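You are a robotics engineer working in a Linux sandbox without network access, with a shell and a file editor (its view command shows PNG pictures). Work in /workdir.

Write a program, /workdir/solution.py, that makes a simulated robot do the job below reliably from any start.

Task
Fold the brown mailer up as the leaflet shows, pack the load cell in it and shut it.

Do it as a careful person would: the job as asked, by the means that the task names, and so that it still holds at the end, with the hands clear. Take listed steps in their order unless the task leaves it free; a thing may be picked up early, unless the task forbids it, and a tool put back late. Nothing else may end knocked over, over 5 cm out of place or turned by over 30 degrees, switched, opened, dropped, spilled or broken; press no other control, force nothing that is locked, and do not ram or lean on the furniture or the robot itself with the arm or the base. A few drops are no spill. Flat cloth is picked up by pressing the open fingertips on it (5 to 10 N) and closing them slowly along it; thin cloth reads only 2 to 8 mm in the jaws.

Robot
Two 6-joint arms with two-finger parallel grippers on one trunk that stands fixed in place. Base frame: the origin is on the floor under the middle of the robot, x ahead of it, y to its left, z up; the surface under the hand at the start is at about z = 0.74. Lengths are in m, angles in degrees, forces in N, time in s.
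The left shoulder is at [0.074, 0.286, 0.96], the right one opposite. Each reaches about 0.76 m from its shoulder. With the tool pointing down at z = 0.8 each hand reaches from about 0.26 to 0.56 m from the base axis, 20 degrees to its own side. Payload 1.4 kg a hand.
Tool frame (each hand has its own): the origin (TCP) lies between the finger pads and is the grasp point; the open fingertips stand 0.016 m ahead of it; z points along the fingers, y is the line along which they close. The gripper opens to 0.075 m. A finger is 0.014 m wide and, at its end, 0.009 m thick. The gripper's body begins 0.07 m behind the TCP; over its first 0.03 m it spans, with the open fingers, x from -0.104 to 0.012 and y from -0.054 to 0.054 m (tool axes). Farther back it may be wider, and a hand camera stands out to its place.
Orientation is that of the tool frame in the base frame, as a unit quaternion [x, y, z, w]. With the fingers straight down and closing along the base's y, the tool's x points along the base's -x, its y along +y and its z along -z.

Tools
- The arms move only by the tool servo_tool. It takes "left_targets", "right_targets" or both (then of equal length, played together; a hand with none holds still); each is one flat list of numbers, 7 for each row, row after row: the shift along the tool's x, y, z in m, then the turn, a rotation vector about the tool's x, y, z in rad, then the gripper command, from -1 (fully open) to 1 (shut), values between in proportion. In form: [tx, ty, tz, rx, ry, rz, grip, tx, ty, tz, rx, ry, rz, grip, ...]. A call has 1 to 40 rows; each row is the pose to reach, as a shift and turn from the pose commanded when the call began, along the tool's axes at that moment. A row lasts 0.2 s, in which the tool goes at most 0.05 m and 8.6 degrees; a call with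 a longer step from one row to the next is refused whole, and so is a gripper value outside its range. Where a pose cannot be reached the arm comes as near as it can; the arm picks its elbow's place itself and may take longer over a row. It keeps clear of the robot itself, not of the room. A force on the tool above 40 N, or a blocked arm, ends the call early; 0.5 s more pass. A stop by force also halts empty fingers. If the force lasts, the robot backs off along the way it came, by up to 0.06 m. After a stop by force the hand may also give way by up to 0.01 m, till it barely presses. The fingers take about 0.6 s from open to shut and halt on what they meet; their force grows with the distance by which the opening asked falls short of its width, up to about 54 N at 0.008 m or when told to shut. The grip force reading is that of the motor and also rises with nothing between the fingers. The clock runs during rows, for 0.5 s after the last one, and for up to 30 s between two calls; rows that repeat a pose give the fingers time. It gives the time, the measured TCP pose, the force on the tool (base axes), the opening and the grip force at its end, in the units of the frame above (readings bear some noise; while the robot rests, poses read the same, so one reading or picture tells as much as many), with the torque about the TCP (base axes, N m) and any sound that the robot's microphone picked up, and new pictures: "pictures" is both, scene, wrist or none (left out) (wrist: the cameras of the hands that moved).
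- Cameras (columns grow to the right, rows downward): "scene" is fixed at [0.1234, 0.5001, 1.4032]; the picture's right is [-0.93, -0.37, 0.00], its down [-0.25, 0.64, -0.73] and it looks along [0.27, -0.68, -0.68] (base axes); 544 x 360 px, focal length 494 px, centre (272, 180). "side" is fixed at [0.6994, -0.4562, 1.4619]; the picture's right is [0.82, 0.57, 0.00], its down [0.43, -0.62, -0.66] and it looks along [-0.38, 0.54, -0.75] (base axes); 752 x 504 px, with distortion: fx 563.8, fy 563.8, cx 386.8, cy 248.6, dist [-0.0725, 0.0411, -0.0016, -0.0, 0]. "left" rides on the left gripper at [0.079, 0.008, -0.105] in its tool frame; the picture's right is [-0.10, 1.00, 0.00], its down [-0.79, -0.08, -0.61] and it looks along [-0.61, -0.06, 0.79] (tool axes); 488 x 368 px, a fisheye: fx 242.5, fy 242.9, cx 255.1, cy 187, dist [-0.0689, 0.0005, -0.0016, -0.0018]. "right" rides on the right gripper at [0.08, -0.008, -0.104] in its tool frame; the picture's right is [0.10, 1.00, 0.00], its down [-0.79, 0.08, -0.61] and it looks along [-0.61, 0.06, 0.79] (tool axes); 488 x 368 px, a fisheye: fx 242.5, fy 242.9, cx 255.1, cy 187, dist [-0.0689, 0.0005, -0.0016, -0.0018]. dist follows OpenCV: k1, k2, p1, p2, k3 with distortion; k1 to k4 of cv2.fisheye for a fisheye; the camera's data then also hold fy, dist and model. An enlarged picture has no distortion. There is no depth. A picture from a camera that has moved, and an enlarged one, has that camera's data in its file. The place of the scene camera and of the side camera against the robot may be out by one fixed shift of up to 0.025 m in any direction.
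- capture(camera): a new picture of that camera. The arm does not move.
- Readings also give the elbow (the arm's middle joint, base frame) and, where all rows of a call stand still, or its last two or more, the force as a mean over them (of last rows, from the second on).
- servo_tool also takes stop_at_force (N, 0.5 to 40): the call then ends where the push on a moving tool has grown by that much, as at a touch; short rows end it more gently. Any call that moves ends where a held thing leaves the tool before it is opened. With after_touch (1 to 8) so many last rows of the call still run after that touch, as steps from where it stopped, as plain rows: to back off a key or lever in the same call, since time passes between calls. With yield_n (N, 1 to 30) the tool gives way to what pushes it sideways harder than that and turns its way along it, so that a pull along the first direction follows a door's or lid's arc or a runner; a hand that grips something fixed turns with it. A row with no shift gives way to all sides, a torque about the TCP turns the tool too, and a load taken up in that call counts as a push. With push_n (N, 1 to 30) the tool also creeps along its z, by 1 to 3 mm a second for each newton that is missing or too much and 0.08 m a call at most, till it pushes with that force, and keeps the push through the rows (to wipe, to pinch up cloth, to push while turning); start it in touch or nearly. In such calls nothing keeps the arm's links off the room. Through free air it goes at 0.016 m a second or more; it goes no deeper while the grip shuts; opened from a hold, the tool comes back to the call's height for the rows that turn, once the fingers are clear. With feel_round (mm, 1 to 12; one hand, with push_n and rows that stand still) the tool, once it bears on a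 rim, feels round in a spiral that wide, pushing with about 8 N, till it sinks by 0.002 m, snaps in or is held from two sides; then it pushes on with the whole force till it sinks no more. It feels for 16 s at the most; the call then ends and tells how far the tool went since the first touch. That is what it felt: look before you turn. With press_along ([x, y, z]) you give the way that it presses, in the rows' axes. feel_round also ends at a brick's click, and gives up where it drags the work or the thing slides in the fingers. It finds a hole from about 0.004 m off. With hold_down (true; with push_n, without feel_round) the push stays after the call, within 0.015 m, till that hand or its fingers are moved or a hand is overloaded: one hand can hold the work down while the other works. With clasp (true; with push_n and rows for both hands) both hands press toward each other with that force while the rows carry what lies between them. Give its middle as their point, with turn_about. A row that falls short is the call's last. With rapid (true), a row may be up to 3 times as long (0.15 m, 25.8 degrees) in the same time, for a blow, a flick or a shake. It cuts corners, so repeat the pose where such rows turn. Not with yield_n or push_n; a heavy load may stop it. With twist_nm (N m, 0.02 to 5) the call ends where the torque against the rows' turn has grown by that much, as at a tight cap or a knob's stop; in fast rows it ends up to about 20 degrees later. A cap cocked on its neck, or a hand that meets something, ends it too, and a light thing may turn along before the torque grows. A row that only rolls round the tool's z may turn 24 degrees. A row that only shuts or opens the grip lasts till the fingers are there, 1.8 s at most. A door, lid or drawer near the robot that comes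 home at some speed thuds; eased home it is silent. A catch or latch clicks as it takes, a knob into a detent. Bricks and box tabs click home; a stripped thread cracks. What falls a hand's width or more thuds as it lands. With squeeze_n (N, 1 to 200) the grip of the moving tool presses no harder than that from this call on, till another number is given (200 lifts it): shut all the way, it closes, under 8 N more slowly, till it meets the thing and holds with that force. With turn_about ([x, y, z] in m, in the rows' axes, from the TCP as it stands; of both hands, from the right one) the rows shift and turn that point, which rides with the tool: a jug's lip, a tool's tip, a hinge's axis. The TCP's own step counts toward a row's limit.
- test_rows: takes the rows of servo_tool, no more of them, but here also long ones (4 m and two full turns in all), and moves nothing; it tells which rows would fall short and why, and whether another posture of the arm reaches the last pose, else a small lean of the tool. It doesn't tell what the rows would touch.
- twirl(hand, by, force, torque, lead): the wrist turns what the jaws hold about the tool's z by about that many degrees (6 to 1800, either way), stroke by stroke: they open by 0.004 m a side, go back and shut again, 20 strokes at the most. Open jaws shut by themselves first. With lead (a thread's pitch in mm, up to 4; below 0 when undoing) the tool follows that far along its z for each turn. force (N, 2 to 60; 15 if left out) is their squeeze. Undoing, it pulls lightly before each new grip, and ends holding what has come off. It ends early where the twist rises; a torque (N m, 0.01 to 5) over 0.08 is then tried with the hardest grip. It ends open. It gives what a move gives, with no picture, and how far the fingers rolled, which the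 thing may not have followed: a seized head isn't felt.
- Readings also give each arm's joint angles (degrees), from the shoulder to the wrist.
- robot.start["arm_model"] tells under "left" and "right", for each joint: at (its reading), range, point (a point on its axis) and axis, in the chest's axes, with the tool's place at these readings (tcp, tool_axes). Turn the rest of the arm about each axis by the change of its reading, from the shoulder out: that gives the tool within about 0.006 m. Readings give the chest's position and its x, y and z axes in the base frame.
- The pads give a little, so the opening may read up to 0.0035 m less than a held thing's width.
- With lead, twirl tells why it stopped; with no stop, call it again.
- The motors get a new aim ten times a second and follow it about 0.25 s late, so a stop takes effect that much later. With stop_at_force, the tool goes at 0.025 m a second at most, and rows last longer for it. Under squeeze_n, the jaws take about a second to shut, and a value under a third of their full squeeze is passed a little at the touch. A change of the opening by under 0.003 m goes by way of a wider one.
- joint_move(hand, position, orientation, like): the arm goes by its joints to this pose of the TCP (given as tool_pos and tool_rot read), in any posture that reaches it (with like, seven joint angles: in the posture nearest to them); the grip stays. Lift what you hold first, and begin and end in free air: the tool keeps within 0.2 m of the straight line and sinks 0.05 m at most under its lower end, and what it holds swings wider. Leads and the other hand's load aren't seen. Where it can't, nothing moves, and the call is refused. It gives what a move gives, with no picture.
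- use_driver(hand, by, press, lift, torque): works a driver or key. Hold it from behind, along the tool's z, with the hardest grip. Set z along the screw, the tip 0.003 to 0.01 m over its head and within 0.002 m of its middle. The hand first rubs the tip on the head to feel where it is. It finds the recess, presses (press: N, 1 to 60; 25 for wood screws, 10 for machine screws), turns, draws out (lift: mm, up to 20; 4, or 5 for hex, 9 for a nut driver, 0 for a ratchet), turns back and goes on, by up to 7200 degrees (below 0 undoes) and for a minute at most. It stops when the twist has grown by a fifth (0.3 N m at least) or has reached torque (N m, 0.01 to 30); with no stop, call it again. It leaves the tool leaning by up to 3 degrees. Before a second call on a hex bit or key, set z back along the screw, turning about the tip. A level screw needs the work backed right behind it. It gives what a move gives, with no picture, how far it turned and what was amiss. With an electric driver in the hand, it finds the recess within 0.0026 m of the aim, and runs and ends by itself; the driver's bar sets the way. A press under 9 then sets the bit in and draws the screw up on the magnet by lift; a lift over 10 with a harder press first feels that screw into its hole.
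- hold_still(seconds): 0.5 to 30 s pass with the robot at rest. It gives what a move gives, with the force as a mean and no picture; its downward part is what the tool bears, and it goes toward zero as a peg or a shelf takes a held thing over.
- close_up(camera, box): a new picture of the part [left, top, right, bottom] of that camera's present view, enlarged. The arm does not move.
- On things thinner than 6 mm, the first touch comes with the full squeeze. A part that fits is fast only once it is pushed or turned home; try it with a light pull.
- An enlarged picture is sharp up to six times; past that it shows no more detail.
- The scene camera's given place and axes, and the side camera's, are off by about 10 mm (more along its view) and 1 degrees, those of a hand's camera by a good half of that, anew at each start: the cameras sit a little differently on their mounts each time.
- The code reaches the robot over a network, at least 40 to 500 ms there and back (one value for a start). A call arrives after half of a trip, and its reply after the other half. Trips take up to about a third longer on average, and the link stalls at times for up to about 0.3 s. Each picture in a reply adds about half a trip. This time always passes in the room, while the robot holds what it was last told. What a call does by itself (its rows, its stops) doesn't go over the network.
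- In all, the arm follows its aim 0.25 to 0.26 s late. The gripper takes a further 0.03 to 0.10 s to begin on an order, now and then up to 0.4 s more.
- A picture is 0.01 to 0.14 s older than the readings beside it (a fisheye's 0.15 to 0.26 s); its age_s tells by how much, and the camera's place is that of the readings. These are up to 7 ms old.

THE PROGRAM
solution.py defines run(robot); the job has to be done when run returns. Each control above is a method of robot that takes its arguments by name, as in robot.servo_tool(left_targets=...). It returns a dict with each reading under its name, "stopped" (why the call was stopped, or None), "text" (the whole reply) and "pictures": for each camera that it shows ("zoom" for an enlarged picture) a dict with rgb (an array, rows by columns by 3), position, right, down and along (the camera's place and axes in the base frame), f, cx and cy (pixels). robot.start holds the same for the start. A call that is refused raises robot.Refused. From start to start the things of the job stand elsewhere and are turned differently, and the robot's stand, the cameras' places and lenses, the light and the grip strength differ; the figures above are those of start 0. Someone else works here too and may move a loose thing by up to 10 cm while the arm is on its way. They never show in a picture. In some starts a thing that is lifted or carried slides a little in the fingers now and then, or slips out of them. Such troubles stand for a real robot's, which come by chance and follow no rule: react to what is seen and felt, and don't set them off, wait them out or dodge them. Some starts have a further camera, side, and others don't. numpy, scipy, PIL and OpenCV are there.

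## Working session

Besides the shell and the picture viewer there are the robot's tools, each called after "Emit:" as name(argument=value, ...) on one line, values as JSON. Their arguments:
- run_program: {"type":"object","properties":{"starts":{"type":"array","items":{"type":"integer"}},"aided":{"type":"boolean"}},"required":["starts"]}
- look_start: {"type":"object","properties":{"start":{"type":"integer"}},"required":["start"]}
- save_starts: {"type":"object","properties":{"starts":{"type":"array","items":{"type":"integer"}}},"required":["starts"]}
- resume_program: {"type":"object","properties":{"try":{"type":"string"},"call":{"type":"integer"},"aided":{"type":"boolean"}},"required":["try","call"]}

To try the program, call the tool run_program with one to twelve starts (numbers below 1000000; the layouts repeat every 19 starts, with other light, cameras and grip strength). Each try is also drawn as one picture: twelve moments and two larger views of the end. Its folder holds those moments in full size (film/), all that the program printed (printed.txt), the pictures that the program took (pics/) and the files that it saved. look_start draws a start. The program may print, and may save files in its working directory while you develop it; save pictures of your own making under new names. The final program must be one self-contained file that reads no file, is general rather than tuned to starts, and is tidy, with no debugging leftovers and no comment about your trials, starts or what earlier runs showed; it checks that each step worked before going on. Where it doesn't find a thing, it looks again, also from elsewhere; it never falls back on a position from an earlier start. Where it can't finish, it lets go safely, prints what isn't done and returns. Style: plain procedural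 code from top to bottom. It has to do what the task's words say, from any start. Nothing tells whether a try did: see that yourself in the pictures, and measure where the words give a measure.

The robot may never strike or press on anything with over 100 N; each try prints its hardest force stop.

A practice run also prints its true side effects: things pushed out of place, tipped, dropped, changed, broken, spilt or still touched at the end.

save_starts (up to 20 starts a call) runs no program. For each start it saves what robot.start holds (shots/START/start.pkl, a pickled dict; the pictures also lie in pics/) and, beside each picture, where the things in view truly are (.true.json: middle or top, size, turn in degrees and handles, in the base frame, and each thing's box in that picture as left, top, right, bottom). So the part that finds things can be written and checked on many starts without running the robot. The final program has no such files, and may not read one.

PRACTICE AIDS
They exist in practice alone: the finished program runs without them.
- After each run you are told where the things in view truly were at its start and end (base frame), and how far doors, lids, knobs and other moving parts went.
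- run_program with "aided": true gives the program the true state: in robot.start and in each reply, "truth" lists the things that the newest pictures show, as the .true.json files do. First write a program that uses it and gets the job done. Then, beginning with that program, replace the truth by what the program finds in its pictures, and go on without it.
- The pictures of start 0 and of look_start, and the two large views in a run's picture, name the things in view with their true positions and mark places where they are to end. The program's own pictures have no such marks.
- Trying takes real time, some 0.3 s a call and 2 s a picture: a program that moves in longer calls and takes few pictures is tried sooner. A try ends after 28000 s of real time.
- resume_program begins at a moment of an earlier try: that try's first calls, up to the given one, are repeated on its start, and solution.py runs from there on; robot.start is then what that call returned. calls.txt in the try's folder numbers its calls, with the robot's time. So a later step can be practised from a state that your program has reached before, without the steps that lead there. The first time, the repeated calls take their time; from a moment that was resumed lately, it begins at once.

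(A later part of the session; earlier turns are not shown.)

```bash
cd /workdir; sed -n 450,953p src/p4.py
```

```text
def fold_ears(hand):
    hold_front(OTHER[hand])
    look(hand)
    for _ in range(3):
        walls = [wall for wall in ('back', 'front') if S['angles'][wall + 'ear' + TAG[hand]] < 60]
        if not walls:
            return
        for wall in walls:
            fold_ear(hand, wall)
        look(hand, 5)
    raise Trouble(f'the {hand} ears do not stay in')


def side_turn(hand, outwards, forwards):
    """Fingers closing across the side wall, the hand leant outwards and to the front."""
    return rx(forwards) @ ry(SIDE[hand] * outwards) @ lean(-90, 0, 0)


def side_names(hand):
    return [name + TAG[hand] for name in ('outer', 'top', 'inner')]


def roll_keys(hand):
    """The inner finger takes the side flap up and over; the outer one comes to lie behind the outer wall."""
    s, keys = SIDE[hand], []
    for *bends, outwards, gap, force in (
            (15, 3, 2, 55, 0, 1), (35, 5, 3, 55, 0, 1), (55, 6, 4, 50, 0, 1), (75, 8, 5, 45, 0, 1),
            (90, 12, 8, 40, 10, 2), (90, 35, 10, 40, 30, 3), (90, 60, 10, 40, 45, 3),
            (90, 85, 10, 40, None, 3), (90, 100, 12, 38, None, 4)):
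        angles, turn = dict(zip(side_names(hand), bends)), side_turn(hand, outwards, min(10 + bends[0] / 4, 30))
        place, way = on_panel('inner' + TAG[hand], s * 162, -6, angles)
        if gap is None:
            gap = (74.6 - s * place[0]) / cos(outwards) - abs(tip(turn, way, 0, -s * X)[1])
        keys.append(key(place, turn, tip(turn, way, gap, -s * X), gap, force * way))
    return keys


def side_state(hand, *bends):
    return dict(zip(side_names(hand), bends))


def lift_side(hand):
    """Bring the side flap upright; to get under a flat one, the holding hand tips the mailer."""
    s, other, keys = SIDE[hand], OTHER[hand], roll_keys(hand)
    held, turn, outer = S['holds'][other], keys[0]['turn'], S['angles']['outer' + TAG[hand]]
    if outer < 20:
        k = key((s * 207, -8, 7), turn, tip(turn, -Z))
        travel(hand, vary(k, (s * 10, 0, 90)))
        move(hand, k)
        move(other, eased(held), tilted(eased(held), -s * 73.2 * X, ry(-s * 12), 4 * Z), hold=2)
        move(hand, vary(k, (-s * 44, 0, 2)), hold=1)
        move_both({other: held, hand: keys[0]}, step=10, turn=4)
    else:
        k = touch('inner' + TAG[hand], s * 162, -6, S['angles'], keys[1]['turn'], 14)
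        travel(hand, vary(k, (s * 40, 0, 90)))
        move(hand, vary(k, (s * 40, 0, 10)), k)
    move(hand, *keys[1 + (outer > 30) + (outer > 55):4], step=15, hold=1)
    return keys


def raise_right_side():
    hold_front('left')
    look('right')
    keys = lift_side('right')
    move('right', keys[4], hold=2)
    move('right', eased(keys[3]), eased(keys[2]), backed(keys[2], 40), backed(keys[2], 40, 70))
    expect(18, outerR=42)
    look('right', 5)
    if S['angles']['outerR'] < 22:
        raise Trouble('the right side wall does not come up')


def side_key(hand, outwards, gap, x, force=0, y=1, z=14, forwards=38):
    """Fingers astride the side wall, the outer one at x."""
    s, turn = SIDE[hand], side_turn(hand, outwards, forwards)
    return key((s * x, y, z), turn, (0, s * np.sign(turn[0, 1]) * gap / 2, END[2]), gap, -force * Z)


def gather_side(hand):
    """With the outer finger, bring up a side wall that has been rolled over before and has sprung back."""
    s, name, turn = SIDE[hand], 'outer' + TAG[hand], side_turn(hand, 40, 30)

    def at(angle, off=0):
        place, _ = on_panel(name, s * np.interp(angle, [30, 90], [112, 92]), -6, {name: angle}, off)
        return key(place, turn, (0, s * np.sign(turn[0, 1]) * 36, END[2]), 72)

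    now = max(S['angles'][name], 30)
    travel(hand, vary(at(now, 8), (s * 45, 0, 90)))
    move(hand, vary(at(now, 8), (s * 35, 0, 5)), at(now, 8), hold=1)
    move(hand, *[at(angle) for angle in np.linspace(now, 90, 4)], step=8, hold=1)


def doubt_side(hand):
    """Unless its tab has clicked, a side wall that is let go may be found in any of its states."""
    expect(3, **side_state(hand, 90, 82, 98))
    if not S['clicked']:
        expect(6, **side_state(hand, 50, 52, 65))
        suspect(side_state(hand, 0, 0, 0), side_state(hand, 45, 3, 2), side_state(hand, 90, 82, 98))


def tuck_side(hand):
    """Roll the inner wall over the ears and down into the tray, between the fingers."""
    if S['angles']['inner' + TAG[hand]] > 30:
        gather_side(hand)
        keys = roll_keys(hand)[7:]
    else:
        keys = lift_side(hand)[4:]
    move(hand, *keys, step=8, hold=1)
    move(hand, side_key(hand, 28, 46, 76, 2, -3, 13, 32), side_key(hand, 15, 42, 76, 2, -1, 13, 35),
         side_key(hand, 5, 38, 76, 1), step=8, turn=4, hold=2)
    move(hand, side_key(hand, 0, 13, 76, z=16), step=4, hold=1)


def seat_tab(hand):
    """Squeeze the inner wall against the outer one, and rock them inwards till the tab clicks into the base."""
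    s = SIDE[hand]
    move(hand, side_key(hand, 0, 0, 69.7, z=16), hold=1, squeeze_n=10)
    if not 6 < opening(hand) < 16:
        raise Trouble(f'the {hand} inner wall did not come down')
    place = fingertips(hand) * [0, 1, 1] + s * 69.7 * X

    def rocked(by, force):
        return key(place, side_turn(hand, -by, 38), END, 0, -force * Z)

    for by, force in ((0, 5), (7, 5), (10, 5), (13, 5), (16, 5), (0, 8), (8, 8), (12, 8), (16, 8)):
        if not S['clicked'] and between_arms(hand, key_pose(rocked(by, force)), 10) > 5:
            move(hand, rocked(by, force), step=10, turn=2, hold=2, squeeze_n=12)
    move(hand, rocked(0, 3), turn=3, hold=2)


def leave_side(hand):
    k = side_key(hand, 0, 26, 82.7) if S['clicked'] else side_key(hand, 20, 60, 95)
    move(hand, k, step=8, hold=1, squeeze_n=200)
    move(hand, vary(k, (0, -10, 50)), step=15)
    move(hand, vary(k, (SIDE[hand] * 40, -5, 110)))


def crease(name, angles, along):
    """A point on a lid panel's crease, the way the unbent panel points from it, and the way it folds."""
    frame = panel_frames({**angles, name: 0})[name]
    _, point, axis, _ = PANELS[name]
    return apply(frame, point + along * abs(axis)), frame[:3, :3] @ np.cross(Z, axis), frame[:3, 2]


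def wing_turn(hand, angles):
    """Fingers pointing in at a wing and closing across the lid, the hand raised a little along the lid."""
    tilt = 38 if hand == 'left' else 16
    _, out, fold = crease('wing' + TAG[hand], angles, 0)
    up = np.cross(out, fold)
    up *= np.sign(up[2])
    along, down = -out * cos(tilt) - up * sin(tilt), out * sin(tilt) - up * cos(tilt)
    return np.stack([down, np.cross(along, down), along], 1)


def lid_key(hand, angles, gap=0, force=0):
    """Fingers astride the lid, from its side and across the flat wing."""
    point, out, _ = crease('wing' + TAG[hand], angles, 132)
    return key(point - 18 * out, wing_turn(hand, angles), END, gap, -force * Z)


def grip_lid(hand):
    k = lid_key(hand, S['angles'], 44)
    travel(hand, vary(k, (SIDE[hand] * 80, 0, 55)))
    move(hand, vary(k, (SIDE[hand] * 65, 0, 24)), hold=1)
    move(hand, k, step=10, hold=1)
    pinch_shut(hand, k, 'lid')


def leave_lid(hand, k):
    k = eased(k, gap=44)
    move(hand, vary(k, gap=0), turn=4, hold=1)
    move(hand, k, squeeze_n=200)
    move(hand, vary(k, (SIDE[hand] * 70, 0, 26)), vary(k, (SIDE[hand] * 80, 0, 55)), step=15)


def seat_with_lid_drawn(hand):
    """Seat the tab while the other hand holds the back wall upright: its ear cannot enter a locked wall."""
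    other, own_frame = OTHER[hand], S['mailer']
    move(hand, side_key(hand, 0, 13, 76, z=16), step=4, hold=1)
    let_go(other)
    expect(4, **side_state(hand, 90, 82, 98))
    look(other, 8)
    grip_lid(other)
    keys = [lid_key(other, {'back': back}, force=force) for back, force in ((80, 1), (93, 4), (86, 0))]
    move(other, *keys[int(S['angles']['back'] > 75):2], step=6, turn=4, hold=2)
    expect(12, back=86)
    S['mailer'] = own_frame
    seat_tab(hand)
    leave_lid(other, keys[2])


def side_is_locked(hand):
    return S['angles']['outer' + TAG[hand]] > 75 and S['angles']['inner' + TAG[hand]] > 85


def close_side(hand):
    for _ in range(3):
        hold_front(OTHER[hand], -80 if hand == 'left' else -83)
        look(hand, 5)
        if side_is_locked(hand):
            return
        S['clicked'] = False
        try:
            tuck_side(hand)
            if S['angles']['back'] > 80:
                seat_tab(hand)
            if not S['clicked']:
                seat_with_lid_drawn(hand)
            leave_side(hand)
        finally:
            doubt_side(hand)
        look(hand, 5)
        if side_is_locked(hand):
            return
    raise Trouble(f'the {hand} inner wall did not lock')


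# ---------------------------------------------------------------- packing

def cell_is_packed():
    look('right')
    look_for_cell('right')
    x, y, _ = apply(inv(S['mailer']), [*S['cell'], TABLE])
    return abs(x) < 45 and abs(y) < 22


def pack_cell():
    """Stand the cell in the middle of the tray."""
    let_go('left')
    park('left')
    if not cell_is_packed():
        route = apply(S['mailer'], [(165, -10, 20), (135, -10, 72), (0, -4, 72), (0, 4, 55), (0, 4, CARD)])
        carry_cell('right', route - TABLE * Z, planar(S['mailer'])[2] + np.array([-90, -75, -60, -45, -30]))
        if not cell_is_packed():
            raise Trouble('the load cell is not in the tray')


# ---------------------------------------------------------------- the lid

FLAP_X = 6                          # where along the tuck flap the left hand works
LID_TILT = 28                       # the lid's lean at which it makes an upright vee with the bent flap
VEE_GAP = 28                        # bends the flap enough to pass the front wall, yet leaves it its spring


def lid_swing():
    """How far the lid has come from lying flat behind the tray; 180 is shut."""
    return S['angles']['back'] + S['angles']['lid']


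def wing_spot(angles):
    """Where along the lid a hand works on a wing: farther out, as the lid comes down over the side wall."""
    return np.interp(angles['back'] + angles['lid'], [105, 140], [135, 151])


def curl_key(name, angles, along, turn, radius, angle, gap, off=0):
    """The leading finger behind a wing or the flap that is bent this far, and the way to push it on."""
    point, out, fold = crease(name, angles, along)
    way = cos(angle) * fold - sin(angle) * out
    place = point + radius * (cos(angle) * out + sin(angle) * fold) - (CARD / 2 + off) * way
    return vary(key(place, turn, tip(turn, way, gap, fold), gap), way=way)


def clamp_key(hand, angles, gap=0, depth=12, off=-CARD):
    """Fingers astride the lid and its doubled wing, the rear one that far behind the lid."""
    turn = wing_turn(hand, angles)
    point, out, fold = crease('wing' + TAG[hand], angles, wing_spot(angles))
    return key(point - depth * out - (CARD / 2 + off) * fold, turn,
               (0, -np.sign(turn[:, 1] @ fold) * gap / 2, END[2]), gap)


def fold_wing(hand, squeeze, steady):
    """Curl a wing right over, and squeeze it flat on the lid."""
    s, name, angles = SIDE[hand], 'wing' + TAG[hand], dict(S['angles'])
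    turn, along, rest = wing_turn(hand, angles), wing_spot(angles), np.clip(angles[name], 0, 90)

    def at(angle, off=0):
        gap = np.interp(angle, [15, 70, 130], [0, 44, 38])
        return curl_key(name, angles, along, turn, np.interp(along, [135, 151], [31, 25]), angle, gap, off)

    travel(hand, vary(at(rest, 14), (s * 55, 0, 50)))
    move(hand, vary(at(rest, 14), (s * 30, 0, 5)), at(rest, 14), step=15, hold=1)
    expect(30, **{name: 90})
    keys = [at(angle) for angle in range(10, 131, 20) if angle > rest]
    if press_through(hand, keys, (2, 3.2, 4.2, 5.2, 6.2), steady) > 15:
        expect(40, **{name: 40})
        raise Trouble(f'the {hand} wing did not bend')
    move_both({hand: vary(clamp_key(hand, angles, 20, 30, 0), push=-2 * s * X), OTHER[hand]: steady}, step=8, hold=1)
    settle(hand, clamp_key(hand, angles, 13), X, step=6)
    move(hand, clamp_key(hand, angles), hold=2, squeeze_n=squeeze)
    if not 1.5 < opening(hand) < 9:
        expect(40, **{name: 50})
        raise Trouble(f'the {hand} wing did not fold')
    expect(3, **{name: 170})


def leave_wing(hand):
    """Open the fingers where they are, let the doubled wing spring out of them, and draw them away."""
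    clamp = clamp_key(hand, S['angles'])
    error = fingertips(hand, clamp['point']) - clamp['place']
    clamp, clear = vary(clamp, error), vary(clamp_key(hand, S['angles'], 52, off=4), error)
    move(hand, clamp, step=10, hold=1)
    move(hand, vary(clamp, gap=12), hold=1, squeeze_n=200)
    move(hand, clear, step=4, hold=1)
    expect(20, **{'wing' + TAG[hand]: 97})
    move(hand, vary(clear, SIDE[hand] * 70 * X), step=12)
    move(hand, vary(clear, (SIDE[hand] * 90, 0, 70)))


def turn_lid(back, lid):
    """Bring the lid to these angles with the right hand, which clamps it; gives the key that holds it there."""
    stages = np.linspace((S['angles']['back'], S['angles']['lid']), (back, lid), 5)
    keys = [vary(clamp_key('right', {'back': back, 'lid': lid}), push=-2 * Z) for back, lid in stages]
    clamp = vary(keys[-1], push=Y / 2 - 7 * Z)
    expect(8, back=back, lid=lid)
    move('right', *keys[1:], clamp, step=8, turn=4, hold=1)
    return clamp


def fold_right_wing():
    """Fold this wing and keep hold of it, while the left hand steadies the lid, or else the left wall."""
    if S['angles']['wingR'] > 130:
        expect(20, wingR=100)
    park('right')
    look('left')
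    by_lid = S['angles']['wingL'] < 70
    if by_lid:
        steady = lid_key('left', S['angles'], force=5)
        grip_lid('left')
    else:
        steady = key((-73.5, -20, 50.5), side_turn('left', 35, 15), push=-10 * Z)
        travel('left', backed(steady, 50, 30))
        move('left', backed(steady, 15), eased(steady), step=12)
    move('left', steady, step=10)
    look('right', 5)
    fold_wing('right', 50, steady)
    clamp = turn_lid(min(S['angles']['back'], 88), min(S['angles']['lid'], 5))
    if by_lid:
        leave_lid('left', steady)
    else:
        move('left', eased(steady), backed(steady, 50, 30), step=15)
    return clamp


def fold_left_wing(steady):
    look('left', 5)
    if S['angles']['wingL'] < 75:
        fold_wing('left', 15, steady)
        leave_wing('left')
        look('left', 5)
    if S['angles']['wingL'] < 75:
        raise Trouble('the left wing does not stay in')


def flap_turn(forwards):
    return rx(forwards) @ lean(180, 180, 30)


def rear_tip(turn, gap):
    """The lowest corner on the inside of the finger that is farther from the robot."""
    return tip(turn, -Z) * X + [0, np.sign(turn[1, 1]) * gap / 2, END[2]]


def lid_top_key(lid, forwards, gap, force, back=90):
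    """The rear finger on the lid and the front one beyond the flap's crease, the hand bearing down."""
    turn = flap_turn(forwards)
    place, _ = on_panel('lid', FLAP_X, 152, {'back': back, 'lid': lid})
    return key(place, turn, rear_tip(turn, gap), gap, -force * Z)


def fold_flap():
    """Curl the flap over while the right hand holds the lid, and pinch the two so that it cannot spring back."""
    clamp = turn_lid(90, LID_TILT)
    look('left', 5)
    angles = dict(S['angles'])

    def at(angle, off=0):
        turn, gap = flap_turn(np.interp(angle, [0, 90], [20, 0])), np.interp(angle, [0, 55], [0, 48])
        return curl_key('flap', angles, FLAP_X, turn, 34, angle, gap, off)

    rest = max(angles['flap'], 0)
    travel('left', vary(at(rest, 14), (0, 5, 65)))
    move('left', at(rest, 14), step=15, hold=1)
    expect(30, flap=55)
    keys = [at(angle) for angle in (8, 22, 38, 55, 72, 90, 106) if angle > min(rest, 100)]
    if press_through('left', keys, (2, 4, 5.5, 6.5, 7.5, 8.5), clamp) > 10:
        raise Trouble('the tuck flap did not bend')
    play({'left': [(S['aim']['left'], VEE_GAP)] * 3}, squeeze_n=30)
    pinch = lid_top_key(angles['lid'], 0, VEE_GAP, 3.5, angles['back'])
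    move_both({'left': pinch, 'right': clamp}, step=8, hold=1)
    if fingertips('left', pinch['point'])[2] > pinch['place'][2] + 10:
        raise Trouble('the tuck flap slipped out')


def tuck_flap_in():
    """Swing the lid down, the hand turning with it, till the flap is behind the front wall; then let the flap go."""
    keys = [lid_top_key(lid, lid - LID_TILT, VEE_GAP, 3.5) for lid in (38, 48, 58, 69)]
    expect(8, front=82, back=90)
    expect(14, lid=92, flap=86)
    suspect({'lid': 50, 'flap': 50})
    move('left', *keys, step=6, turn=3, hold=1)
    for force in (4.5, 6, 8):
        if fingertips('left', keys[-1]['point'])[2] > keys[-1]['place'][2] + 3:
            move('left', vary(keys[-1], push=-force * Z), hold=1)
    move('left', lid_top_key(71, 26, 33, 4), lid_top_key(72, 14, 44, 4), lid_top_key(74, 0, 60, 4),
         step=8, turn=4, hold=1, squeeze_n=200)


def shut_lid():
    """Fold the wings and the flap, swing the lid down so that they enter the tray, and press it home."""
    if lid_swing() > 120:
        look('left')
    if lid_swing() < 155:
        fold_left_wing(fold_right_wing())
        fold_flap()
        leave_wing('right')
        park('right')
        tuck_flap_in()
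    else:
        travel('left', vary(lid_top_key(74, 0, 60, 0), 50 * Z))
        expect(14, lid=92)
    move('left', *[lid_top_key(lid, 0, 60, force) for lid, force in ((82, 4), (90, 5), (90, 10))], step=6, hold=3)
    k = lid_top_key(90, 0, 60, 0)
    move('left', k, vary(k, 15 * Z), vary(k, (-30, 0, 70)), step=10)
    look('left')
    if lid_swing() < 172:
        raise Trouble('the lid does not stay shut')


def square_front():
    """With one finger holding the lid down, draw the front wall upright with the other."""
    turn = flap_turn(12)

    def astride(gap, push):
        return key((-28, 2, 48.5), turn, rear_tip(turn, gap), gap, push)

    look('left')
    k = astride(72, (0, 0, 0))
    travel('left', vary(k, 70 * Z))
    move('left', vary(k, 25 * Z), hold=1)
    move('left', k, astride(72, (0, 0, -8)), step=8, hold=1)
    for gap in (56, 50, 46, 42):
        move('left', astride(gap, (0, 2, -8)), hold=1, squeeze_n=14)
    wait(5)
    move('left', astride(66, (0, 0, -6)), hold=1, squeeze_n=200)
    k = astride(66, (0, 0, 0))
    move('left', k, vary(k, 15 * Z), vary(k, (-30, 0, 70)), step=10)
    expect(8, front=88, back=90, lid=92)
    look('left')
    if S['angles']['front'] < 83 or lid_swing() < 174:
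        raise Trouble('the box is not square and shut')


# ---------------------------------------------------------------- the job

STEPS = (
    ('find the blank', survey),
    ('calibrate the arms', calibrate),
    ('set the load cell aside', set_cell_aside),
    ('raise the front wall', raise_front_wall),
    ('raise the back wall', raise_back_wall),
    ('turn the mailer to face the robot', carry_to_bench),
    ('fold the left ears in', lambda: fold_ears('left')),
    ('fold the right ears in', lambda: fold_ears('right')),
    ('raise the right side wall', raise_right_side),
    ('roll the left side wall over', lambda: close_side('left')),
    ('roll the right side wall over', lambda: close_side('right')),
    ('pack the load cell', pack_cell),
    ('shut the lid', shut_lid),
    ('square the front wall', square_front))


def begin(robot):
    pictures = robot.start['pictures']
    S.clear()
    S.update(robot=robot, reply=robot.start, clicked=False, holds={}, adrift=set())
    S.update(mailer=None, angles=dict.fromkeys(PANELS, 0), unsure={}, maybe=())
    S['aim'] = {hand: reading(hand) for hand in HANDS}
    S['gap'] = {hand: opening(hand) for hand in HANDS}
    S['offsets'] = {hand: np.zeros(6) for hand in HANDS}
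    S['gains'] = {hand: white_balance(pictures[hand]) for hand in HANDS}
    S['mounts'] = S['stated mounts'] = {hand: inv(reading(hand)) @ stated_camera(pictures[hand]) for hand in HANDS}


def attempt(name, step):
    for _ in range(5):
        try:
            step()
            return True
        except Trouble as trouble:
            print(f'Trying to {name}: {trouble}.')
            stand_back()
    return False


def run(robot):
    begin(robot)
    for index, (name, step) in enumerate(STEPS):
        if not attempt(name, step):
            print('Not done: ' + '; '.join(name for name, _ in STEPS[index:]) + '.')
            return
    stand_back()
    print('The mailer is folded, packed and shut.')
```

```bash
cd /workdir; cat dev/seat.py dev/fw.py tr.sh; python3 dev/seat.py 088
```

```text
import sys
exec(open('/workdir/dev/ld.py').read())
for run in sys.argv[1:]:
  for d in sorted(glob.glob('/workdir/runs/%s_start*'%run)):
    try: LOG=pickle.load(open(d+'/log.pkl','rb'))
    except: continue
    seq=[];prev=None
    def flush():
        if seq: print(d[-11:].replace('_start','.'),head,' '.join(seq))
        seq.clear()
    for e in LOG:
        if e[1] and e[1][-1]=='seat_tab' and 'left_tool_pos' in e[2]:
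            S.update(e[4]);S['reply']=e[2]
            h=min(HANDS,key=lambda h:(inv(S['mailer'])@tool_pose(h))[2,3]);T=inv(S['mailer'])@tool_pose(h)
            tilt=np.degrees(np.arcsin(T[0,2]))*SIDE[h]
            if not seq: p=apply(T,END);head=f"{e[0]} {h[0]}{'*' if 'seat_with_lid_drawn' in e[1] else ' '} y{S['mailer'][1,3]:.0f} ({p[1]:.0f},{p[2]:.0f})"
            seq.append(f"{tilt:.0f}/{opening(h):.1f}"+('!' if 'click' in str(e[2].get('heard')) else ''))
        elif e[1] and e[1][-1]!='set_aim':
            if 'click' in str(e[2].get('heard')): flush();print(d[-11:].replace('_start','.'),e[0],'click in',e[1])
            flush()
import sys,glob,pickle
exec(open('/workdir/dev/ld.py').read())
for spec in sys.argv[1:]:
    r,a,b,*H=spec.split(':');LOG=pickle.load(open(rundir(r)+'/log.pkl','rb'));print('##',r)
    for i,e in enumerate(LOG[:-1]):
        if not int(a)<=e[0]<=int(b) or 'left_tool_pos' not in e[2] or e[1][-1] in('snapshot','park','set_aim','stand_back'): continue
        S.update(e[4]);S['reply']=e[2];aim=LOG[i+1][3]
        h={'l':'left','r':'right'}[H[0]] if H else min(HANDS,key=lambda h:reading(h)[2,3])
        q=inverse(h,reading(h))[0];tau=STIFFNESS*np.radians(inverse(h,aim[h])[0]-q);J=jacobian(h,q,END);W=np.diag(1/np.sqrt(STIFFNESS))
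        F=S['mailer'][:3,:3].T@np.linalg.lstsq(W@J.T,W@tau,rcond=None)[0]
        T=inv(S['mailer'])@tool_pose(h);g=opening(h);tips=apply(T,[[0,-g/2-4,17.5],[0,g/2+4,17.5]]);tips=tips[tips[:,1].argsort()]
        print(e[0],e[1][-1][:6],h[0],*tips,'g%.1f'%g,'Fest',F,'read',S['mailer'][:3,:3].T@np.array(e[2][h+'_wrist_force']),*(['q',q] if len(H)>1 else []),'STOP' if e[2]['stopped'] else '')
#!/bin/bash
# tr.sh RUNDIR names... : trace lines with only these angles
d=$(ls -d runs/$1* | tail -1); shift
python3 - "$d" "$@" <<'P'
import sys,re
for l in open(sys.argv[1]+'/out.txt'):
    p=l.rstrip().split('|')
    if len(p)==3:
        a=dict(x.split('=') for x in p[1].split());print(re.sub(' +',' ',p[0]),*[f'{n}={a.get(n,"-")}' for n in sys.argv[2:]],re.sub(' +',' ',p[2]))
    else: print(l.rstrip()[:170].replace('the commanded pose is now the measured one',''))
P
088.17 238 l* y238 (-1,14) 0/8.6 0/8.6 4/9.9 8/12.4 11/15.5! 0/9.5
088.17 272 r  y237 (2,19) 0/8.8 0/8.8 0/8.8 0/8.8
088.17 289 r* y237 (2,17) 0/9.0 0/9.0 1/9.0 2/9.1 3/9.2 3/9.2 1/8.8 2/9.0 3/9.0 3/9.3 1/9.1
088.17 324 r  y244 (-8,23) -3/42.9
088.17 350 r  y239 (-6,33) -3/45.8
088.17 376 r  y240 (-8,31) -3/45.9
088.17 402 r  y245 (-4,30) -4/44.9
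088.17 430 r  y245 (-8,29) -4/45.2
088.20 244 l* y74 (0,15) 0/9.0 1/8.9 5/10.5 9/13.5 12/16.1 15/19.0 1/9.6 6/11.8 10/15.4 14/19.0 1/10.1
088.20 290 r* y73 (11,35) -3/3.3
088.20 345 r* y71 (12,32) -2/3.2
088.20 390 r* y70 (-2,15) 0/8.7 -0/8.7 4/9.2 7/13.3 -1/9.2 5/12.7 -0/9.0
088.21 263 l* y46 (1,17) -0/9.0 -0/8.9 6/11.7 9/14.1 12/16.6 15/19.1! -0/9.5
088.21 298 r  y46 (-0,16) 0/9.2 0/8.7 6/12.7 0/9.6! 0/9.5
088.22 277 l* y98 (0,16) 0/9.0 0/9.0 6/10.9 8/12.9 12/15.9! 0/9.3
088.22 308 r  y96 (-1,16) -0/9.1 -0/9.1 -0/9.1 -0/9.1
088.22 323 r* y96 (0,17) 0/8.8! -0/8.8
088.23 257 l* y147 (-1,14) 0/9.0 -0/9.0 6/12.4 9/14.6 12/17.4 15/19.9! 0/9.6
088.23 292 r  y146 (1,17) 0/9.2 0/9.2 0/9.2 0/9.2
088.23 307 r* y146 (1,17) 0/8.7 0/8.7 5/11.4 0/9.4! -0/9.3
088.24 243 l* y216 (1,15) 0/8.7 0/8.7 4/9.4 7/12.3 11/15.2! 0/9.5
088.24 277 r  y215 (1,16) 0/9.1 0/9.1 0/9.1 0/9.1
088.24 292 r* y215 (2,17) 0/9.3 0/9.3 4/10.9! 1/9.4
088.26 271 l* y190 (-0,15) 0/9.3 0/9.3 6/11.8 9/14.3! 1/9.2
088.26 304 r  y192 (1,18) -0/8.9 0/8.8 0/8.8 0/8.8
088.26 321 r* y192 (3,18) 1/9.3 1/9.4 6/11.8 9/12.7 8/12.2 9/13.1 1/9.6 7/12.4! -0/9.9
088.27 244 l* y125 (0,16) 0/8.6 -0/8.6 5/9.9 8/12.7 11/15.8! 0/9.2
088.27 278 r  y124 (-1,17) 0/8.8 -0/8.9 -0/8.9 0/8.9
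088.27 293 r* y124 (0,17) 0/9.2 0/9.2 6/11.9 0/9.2 0/9.2
088.28 261 l* y43 (-1,15) -0/9.3 -0/9.2 5/12.1! -0/9.6
088.28 290 l  y38 (-42,39) -47/2.4
088.28 322 l  y41 (-46,42) -48/2.1
088.28 354 l  y56 (-40,42) -48/2.0
088.28 384 r  y41 (-11,18) -3/44.9
088.28 412 r  y42 (-8,19) -4/43.4
088.29 279 l* y112 (1,17) 0/9.1 0/9.1 6/11.3 9/14.1! 1/9.3
088.29 312 r  y112 (-3,17) 0/9.0 -0/9.0 -0/9.0 -0/9.0
088.29 327 r* y112 (-1,16) 0/9.0 0/9.0 6/11.4 0/9.7 7/12.6! 1/9.5
088.31 258 l* y78 (0,16) 0/8.6 -0/8.6 5/11.5 8/14.0! -0/9.5
088.31 291 r  y77 (0,17) 0/8.6 0/8.6 6/12.2! 1/9.2
```

```bash
cd /workdir; grep -E '^(==|>>|FAILED|CRASH|DONE|Trying)' runs/088_start28/out.txt | cut -c1-200| head -40; ./tr.sh 088_start28 outerL topL innerL outerR topR innerR front back | grep -v "head pan" | sed -n '/raise the right side/,$p' | head -50
```

```text
== 0 find the blank call 0 t 0.0 
== 1 calibrate the arms call 10 t 12.4 
== 2 set the load cell aside call 39 t 78.1 {'tape': -244, 'near': 164, 'left': 220, 'far': 556}
== 3 raise the front wall call 55 t 121.7 
== 4 raise the back wall call 98 t 243.9 
== 5 turn the mailer to face the robot call 137 t 343.2 
== 6 fold the left ears in call 163 t 405.0 
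== 7 fold the right ears in call 185 t 461.4 
== 8 raise the right side wall call 213 t 531.3 
== 9 roll the left side wall over call 225 t 557.1 
== 10 roll the right side wall over call 272 t 651.8 
>> 290 Trying to roll the right side wall over: the right inner wall did not come down.
>> 322 Trying to roll the right side wall over: the right inner wall did not come down.
>> 354 Trying to roll the right side wall over: the right inner wall did not come down.
>> 384 Trying to roll the right side wall over: the right inner wall did not come down.
>> 412 Trying to roll the right side wall over: the right inner wall did not come down.
FAILED 10
== 8 raise the right side wall call 213 t 531.3
  215 look r [430  42 -90] [16.3 -0.9 -1. ] front=90/90 back=68/66 frontearR=89/74 q 0.90
  225 look r [432  41 -91] [15.9  0.8 -0.6] front=89/89 back=67/66 outerR=43/-99 q 0.83
== 9 roll the left side wall over call 225 t 557.1
  227 look r [432  41 -91] [16.   0.7 -0.7] front=89/89 back=66/66 q 0.81
  237 look l [431  43 -92] [13.1  0.5 -1.2] front=91/92 back=68/66 q 0.84
  ! 246 ['tuck_side'] stopped stopped in row 4 (left hand): the held thing left the tool; 
  255 look r [437  39 -94] [13.6 -1.1 -1.1] front=77/76 back=65/67 outerL=91/90 topL=84/71 innerL=100/105 frontearR=89/74 q 0.87
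  ! 263 ['seat_tab'] heard click
  272 look l [431  40 -93] [11.4 -0.4 -0.3] front=60/-99 back=85/-99 outerL=90/89 topL=82/80 innerL=98/99 frontearR=89/73 q 0.87
== 10 roll the right side wall over call 272 t 651.8
  275 look l [432  40 -93] [12.1 -0.4 -0.4] front=59/58 back=86/85 q 0.88
  283 look r [442  38 -94] [13.9 -0.1 -1.2] front=89/88 back=86/85 q 0.96
>> 290 Trying to roll the right side wall over: the right inner wall did not come down.
  305 look l [443  96 -93] [13.3 -1.2 -0.3] front=88/87 back=87/85 outerR=61/-99 topR=12/50 innerR=10/2 q 0.74 0.71 0.80
  315 look r [436  41 -89] [16.6 -3.2 -1.3] front=90/88 back=88/85 q 0.78 0.79
>> 322 Trying to roll the right side wall over: the right inner wall did not come down.
  333 look l [428  57 -94] [12.3  0.  -0.8] front=88/87 back=86/85 outerR=-1/-99 topR=3/-99 innerR=-1/3 q 0.82
  344 look r [432  56 -94] [13.3 -0.3 -1.5] front=87/89 back=85/85 outerR=-4/50 q 0.73 0.67 0.70
>> 354 Trying to roll the right side wall over: the right inner wall did not come down.
  369 look l [442  63 -92] [13.   0.2 -0.3] front=87/88 back=84/85 outerR=49/-99 topR=51/-99 innerR=64/4 q 0.74 0.72 0.76
  377 look r [432  41 -89] [14.1 -0.2 -0.3] front=86/88 back=84/85 innerR=64/4 q 0.89
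>> 384 Trying to roll the right side wall over: the right inner wall did not come down.
  397 look l [451  53 -97] [12.7  1.   0. ] front=82/80 back=87/91 outerR=45/-99 topR=39/-99 innerR=51/-99 q 0.78 0.86
  405 look r [434  42 -89] [12.9 -0.2 -0.4] front=88/87 back=89/90 topR=39/18 innerR=51/66 q 0.96
>> 412 Trying to roll the right side wall over: the right inner wall did not come down.
FAILED 10
```

```bash
cd /workdir; grep -E '^(==|>>|FAILED|CRASH|DONE|Trying)' runs/088_start22/out.txt | cut -c1-200| tail -22; grep -E '^(==|>>|FAILED|CRASH|DONE|Trying)' runs/088_start14/out.txt | cut -c1-200| tail -22; cat src/harness.py; cat crop.py
```

```text
== 0 find the blank call 0 t 0.0 
== 1 calibrate the arms call 10 t 13.6 
== 2 set the load cell aside call 39 t 82.6 {'tape': -160, 'near': 208, 'left': 308, 'far': 620}
== 3 raise the front wall call 63 t 140.0 
== 4 raise the back wall call 108 t 255.8 
== 5 turn the mailer to face the robot call 161 t 402.6 
== 6 fold the left ears in call 187 t 471.3 
== 7 fold the right ears in call 207 t 527.4 
== 8 raise the right side wall call 229 t 583.0 
== 9 roll the left side wall over call 241 t 612.1 
== 10 roll the right side wall over call 290 t 716.4 
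== 11 pack the load cell call 332 t 816.0 
>> 346 Trying to pack the load cell: the load cell slipped out.
== 12 shut the lid call 376 t 922.7 
>> 482 Trying to shut the lid: the lid does not stay shut.
>> 564 Trying to shut the lid: the lid does not stay shut.
CRASH     TRUTH.clear(); r = S['robot'].capture(camera=CAM); t = TRUTH.get('brown mailer', {})
== 0 find the blank call 0 t 0.0 
== 1 calibrate the arms call 10 t 12.2 
== 2 set the load cell aside call 39 t 82.8 {'tape': -36, 'near': 148, 'left': 428, 'far': 532}
== 3 raise the front wall call 55 t 127.8 
>> 218 Trying to raise the front wall: the front wall does not come up.
CRASH     reply = note(S['robot'].servo_tool(pictures='none', **targets, **options))


# ================================================================ development harness
import pickle, base64, copy, traceback, time, os
np.set_printoptions(suppress=True, linewidth=200, precision=1)
STATE = None
UNTIL = None
BUDGET = 190
TRACE = []
CAM = 'scene'
TXT = open('out.txt', 'a')
LOG, MARKS, LOOKS, TRUTH, N = [], {}, [], {}, [-1]
def say(*a): TXT.write(' '.join(map(str, a)) + '\n'); TXT.flush()
def print_(*a): say('>>', N[0], *a)
def tang():
    out = {}
    for n, t in TRUTH.items():
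        if 'now' in t and n.startswith('brown'):
            w = n.split()[2:]; s = {'left': 'L', 'right': 'R'}.get(w[0], ''); k = ' '.join(w[1:] if s else w)
            out[{'front wall': 'front', 'back wall': 'back', 'lid': 'lid', 'tuck flap': 'flap', 'outer wall': 'outer', 'wall top': 'top', 'inner wall': 'inner', 'front ear': 'frontear', 'back ear': 'backear', 'lid wing': 'wing'}[k] + s] = t['now']
    return out
def tpose():
    t = TRUTH.get('brown mailer')
    return None if t is None else np.array([t['centre'][0] * 1000, t['centre'][1] * 1000, t['yaw']])
def small(r):
    r = {k: v for k, v in r.items() if k not in ('arm_model', 'text')}
    r['pictures'] = {c: {**p, 'rgb': cv2.imencode('.png', p['rgb'])[1].tobytes()} for c, p in (r.get('pictures') or {}).items()}
    return r
def state(): return copy.deepcopy({k: (v if k != 'reply' else {a: b for a, b in v.items() if a not in ('pictures', 'arm_model')}) for k, v in S.items() if k != 'robot'})
class Spy:
    def __init__(s, robot): s.r = robot; s.Refused = robot.Refused; s.start = robot.start
    def __getattr__(s, name):
        def call(**k):
            stack = [f.name for f in traceback.extract_stack()[:-1] if f.name not in ('play', 'move', 'run', 'attempt', 'travel', 'move_both', '<module>', '<lambda>', 'look_', 'wrapped') and f.filename == __file__ ][-3:]
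            try: r = getattr(s.r, name)(**k)
            except s.Refused as e: say('   refused', name, stack, e); raise
            N[0] += 1
            if MARKS and N[0] - MARKS[max(MARKS)][1] > BUDGET: raise RuntimeError('budget')
            if r.get('truth'): TRUTH.clear()
            for t in r.get('truth') or []: TRUTH[t['name']] = t
            LOG.append((N[0], stack, small(r), dict(S['aim']), {k: S.get(k) for k in ('mailer', 'offsets')}))
            for a, b in r.items():
                if not a.startswith(('left_', 'right_', 'chest', 'text', 'clock', 'truth', 'pictures', 'stopped in', 'stops so')) and b and 'joints allow' not in a or 'leant' in a:
                    say('  !', N[0], stack[-1:], a[:60], str(b)[:110])
            return r
        return call
def draw(view, rgb, frame, angles):
    im = (255 * (rgb[..., ::-1] / 255.) ** .75).astype(np.uint8).copy()
    F = placed_panels(inv(camera_pose(view)) @ frame, angles); P = place_points(F, FINE_RIM[0], FINE_RIM[2])
    for u in project(view['lens'], P[first_hit(F, P, [0]) > .97]) * 16: cv2.circle(im, tuple(np.int32(u).tolist()), 10, (0, 0, 255), -1, cv2.LINE_AA, 4)
    return im
_look, _fine, _cell, _cal = look, fine_fit, look_for_cell, solve_calibration
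SHARE = []
_mv = make_view
def make_view(hand, picture): return {**_mv(hand, picture), 'rgb': picture['rgb']}
def fine_fit(*a, **k):
    out = _fine(*a, **k); SHARE.append(out[2]); return out
def look(hand, slack=10):
    before = state(); SHARE.clear(); n0 = N[0]
    try: view = _look(hand, slack)
    finally: LOOKS.append((n0 + 1, hand, slack, before, copy.deepcopy(TRUTH)))
    T, t = tang(), tpose(); A = S['angles']
    d = '' if t is None else planar(S['mailer']) - t
    if t is not None: d[2] = wrap(d[2])
    names = [n for n in A if n in before['unsure'] or abs(A[n] - T.get(n, A[n])) > 14 or n in ('front', 'back') and A[n]]
    say(f'  {N[0]} look {hand[0]}', np.round(planar(S['mailer'])).astype(int), d, ' '.join(f"{n}={A[n]:.0f}/{T.get(n, -99):.0f}" for n in names), 'q', *['%.2f' % s for s in SHARE])
    cv2.imwrite(f'look{N[0]:03d}.jpg', draw(view, view['rgb'], S['mailer'], A))
    return view
def look_for_cell(*a, **k):
    _cell(*a, **k)
_near, _disc = cell_seen_near, find_disc
DISC = [0]
def find_disc(*a):
    out = _disc(*a); DISC[0] = out; return out
def cell_seen_near(view, place, *a, **k):
    ok = _near(view, place, *a, **k); t = TRUTH.get('load cell')
    say(f'  {N[0]} disc', ok, DISC[0][0] - place, '%.2f' % DISC[0][1], '' if t is None else DISC[0][0] - np.array(t['centre'][:2]) * 1000); return ok
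def solve_calibration(s):
    out = _cal(s); say('  cal', len(s), 'worst %.1f' % out[3], *out[1].values(), 'q', min(SHARE)); return out
_play = play
def play(paths, *a, **k):
    st = [f for f in traceback.extract_stack() if f.filename == __file__]
    out = _play(paths, *a, **k)
    names = [f.name for f in st]
    hit = [f for f in st if f.name in TRACE or f.lineno in TRACE]
    if hit and names.count('play') == 1 and 'travel' not in names and 'look' not in names:
        TRUTH.clear(); r = S['robot'].capture(camera=CAM); t = TRUTH.get('brown mailer', {})
        cv2.imwrite(f'tr{N[0]:03d}.jpg', r['pictures'][CAM]['rgb'][..., ::-1])
        say(f'    {N[0]} {hit[-1].name}:{hit[-1].lineno}', *[f'{h[0]}{np.round(fingertips(h)).astype(int)} g{opening(h):.1f}' for h in paths], '|', *[f'{n}={v:.0f}' for n, v in tang().items() if abs(v) > 2], '|', np.int32(np.array(t.get('centre', [0])) * 1000), t.get('yaw'), t.get('tilt'))
    return out
TRIES = 3
def attempt(name, step, _a=attempt):
    if TRIES > 1: return _a(name, step)
    try: step(); return True
    except Trouble as e: say('>>', N[0], e)
def run(robot):
    global print
    print = print_
    os.makedirs('.', exist_ok=True)
    spy = Spy(robot); first = 0
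    if STATE and robot.start['clock'] > 0:
        st, N[0], first, T = min(pickle.loads(base64.b64decode(STATE)), key=lambda m: abs(m[0]['reply']['clock'] - robot.start['clock'])); S.update({'clicked': False, 'maybe': (), 'adrift': set(), **st}); S['robot'] = spy; TRUTH.update(T)
    else:
        for t in robot.start.get('truth') or []: TRUTH[t['name']] = t
        begin(spy); LOG.append((-1, [], small(robot.start), dict(S['aim']))); N[0] = 0
    try:
        for index, (name, step) in list(enumerate(STEPS))[first:]:
            MARKS[index] = (state(), N[0], index, copy.deepcopy(TRUTH))
            if index == UNTIL: break
            say('==', index, name, 'call', N[0], 't', S['reply']['clock'], {k: int(v) for k, v in S['area'].items()} if index == 2 else '')
            if not attempt(name, step): say('FAILED', index); break
        else: stand_back(); say('DONE t', S['reply']['clock'])
    except Exception:
        say('CRASH', '\n'.join(l for l in traceback.format_exc().split('\n')[-7:]))
    finally:
        pickle.dump(LOG, open('log.pkl', 'wb')); pickle.dump(MARKS, open('marks.pkl', 'wb')); pickle.dump(LOOKS, open('looks.pkl', 'wb'))
# crop.py RUN.START x0 y0 x1 y1 cols n1 n2 ... -> /tmp/s.jpg
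import cv2,numpy as np,sys,glob
d=glob.glob('/workdir/runs/%03d_start%s'%(int(sys.argv[1].split('.')[0]),(sys.argv[1].split('.')+['*'])[1]))[0]
x0,y0,x1,y1,cols=map(int,sys.argv[2:7]);ims=[]
for f in sys.argv[7:]:
    im=cv2.imread(f'{d}/tr{int(f):03d}.jpg')[y0:y1,x0:x1]; im=cv2.resize(im,(360,int(360*(y1-y0)/(x1-x0))),interpolation=cv2.INTER_CUBIC); im=(255*(im/255.)**.7).astype(np.uint8)
    cv2.putText(im,str(f),(4,16),0,0.6,(0,255,255),1); ims.append(im)
while len(ims)%cols: ims.append(ims[0]*0)
cv2.imwrite('/tmp/s.jpg',np.vstack([np.hstack(ims[i:i+cols]) for i in range(0,len(ims),cols)]))
```

```bash
cd /workdir; python3 dev/fw.py 88.28:283:291:r 88.31:283:292:r; ls runs/088_start28/ | head -60; ls runs/088_start28/film
```

```text
## 88.28
284 lift_s r [193. -11. 134.] [198.  -9. 128.] g0.2 Fest [-1.  0. -1.] read [-1. -1.  1.] 
285 lift_s r [154. -10.  45.] [158.  -8.  39.] g0.2 Fest [-1.  0. -1.] read [ 1. -3.  3.] 
286 lift_s r [91. -9. 83.] [97. -6. 78.] g0.2 Fest [-0.  0.  1.] read [-1.  4. -1.] 
287 tuck_s r [31.  2. 77.] [73. 21. 44.] g48.9 Fest [-11.   8. -20.] read [10. -8. 20.] 
288 tuck_s r [27. 19. 55.] [73. 22. 51.] g38.3 Fest [ -4.   5. -14.] read [ 6. -5. 12.] 
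289 tuck_s r [72. 22. 51.] [51. 22. 51.] g13.6 Fest [ -2.   4. -11.] read [ 5. -4. 10.] 
290 seat_t r [71. 26. 52.] [57. 26. 52.] g5.4 Fest [ -3.   2. -10.] read [ 3. -2.  9.] 
## 88.31
283 lift_s r [153.  -9.  47.] [157.  -7.  41.] g0.0 Fest [-1.  0. -1.] read [ 0. -1.  3.] 
284 lift_s r [91. -9. 82.] [97. -6. 77.] g0.0 Fest [-0. -0.  1.] read [-0.  2. -0.] 
285 tuck_s r [41. -6. 36.] [87. 10.  6.] g49.7 Fest [-1.  1. -5.] read [ 1. -2.  4.] 
286 tuck_s r [36. -6. 15.] [81. -3. 12.] g37.4 Fest [-0.  1. -2.] read [ 1. -1.  2.] 
287 tuck_s r [59. -4. 15.] [83. -4. 15.] g15.8 Fest [-0.  1. -1.] read [ 5. -4.  1.] STOP
290 tuck_s r [60. -0. 17.] [81. -0. 17.] g12.7 Fest [-0.  1. -1.] read [ 2. -1.  1.] 
291 seat_t r [64.  0. 17.] [80.  0. 17.] g8.6 Fest [-0.  1. -1.] read [ 2. -2.  1.] 
292 seat_t r [64. -1. 15.] [80. -1. 16.] g8.6 Fest [-0.  0. -5.] read [ 2. -1.  5.] 
calls.txt
film
film.png
log.pkl
look058.jpg
look067.jpg
look076.jpg
look087.jpg
look098.jpg
look101.jpg
look111.jpg
look114.jpg
look137.jpg
look140.jpg
look150.jpg
look153.jpg
look163.jpg
look166.jpg
look175.jpg
look185.jpg
look187.jpg
look197.jpg
look207.jpg
look213.jpg
look215.jpg
look225.jpg
look227.jpg
look237.jpg
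look255.jpg
look272.jpg
look275.jpg
look283.jpg
look305.jpg
look315.jpg
look333.jpg
look344.jpg
look369.jpg
look377.jpg
look397.jpg
look405.jpg
looks.pkl
marks.pkl
out.txt
pics
printed.txt
solution.py
00_0s.png
01_27s.png
02_74s.png
03_109s.png
04_175s.png
05_244s.png
06_315s.png
07_445s.png
08_553s.png
09_693s.png
10_960s.png
11_1026s.png
```

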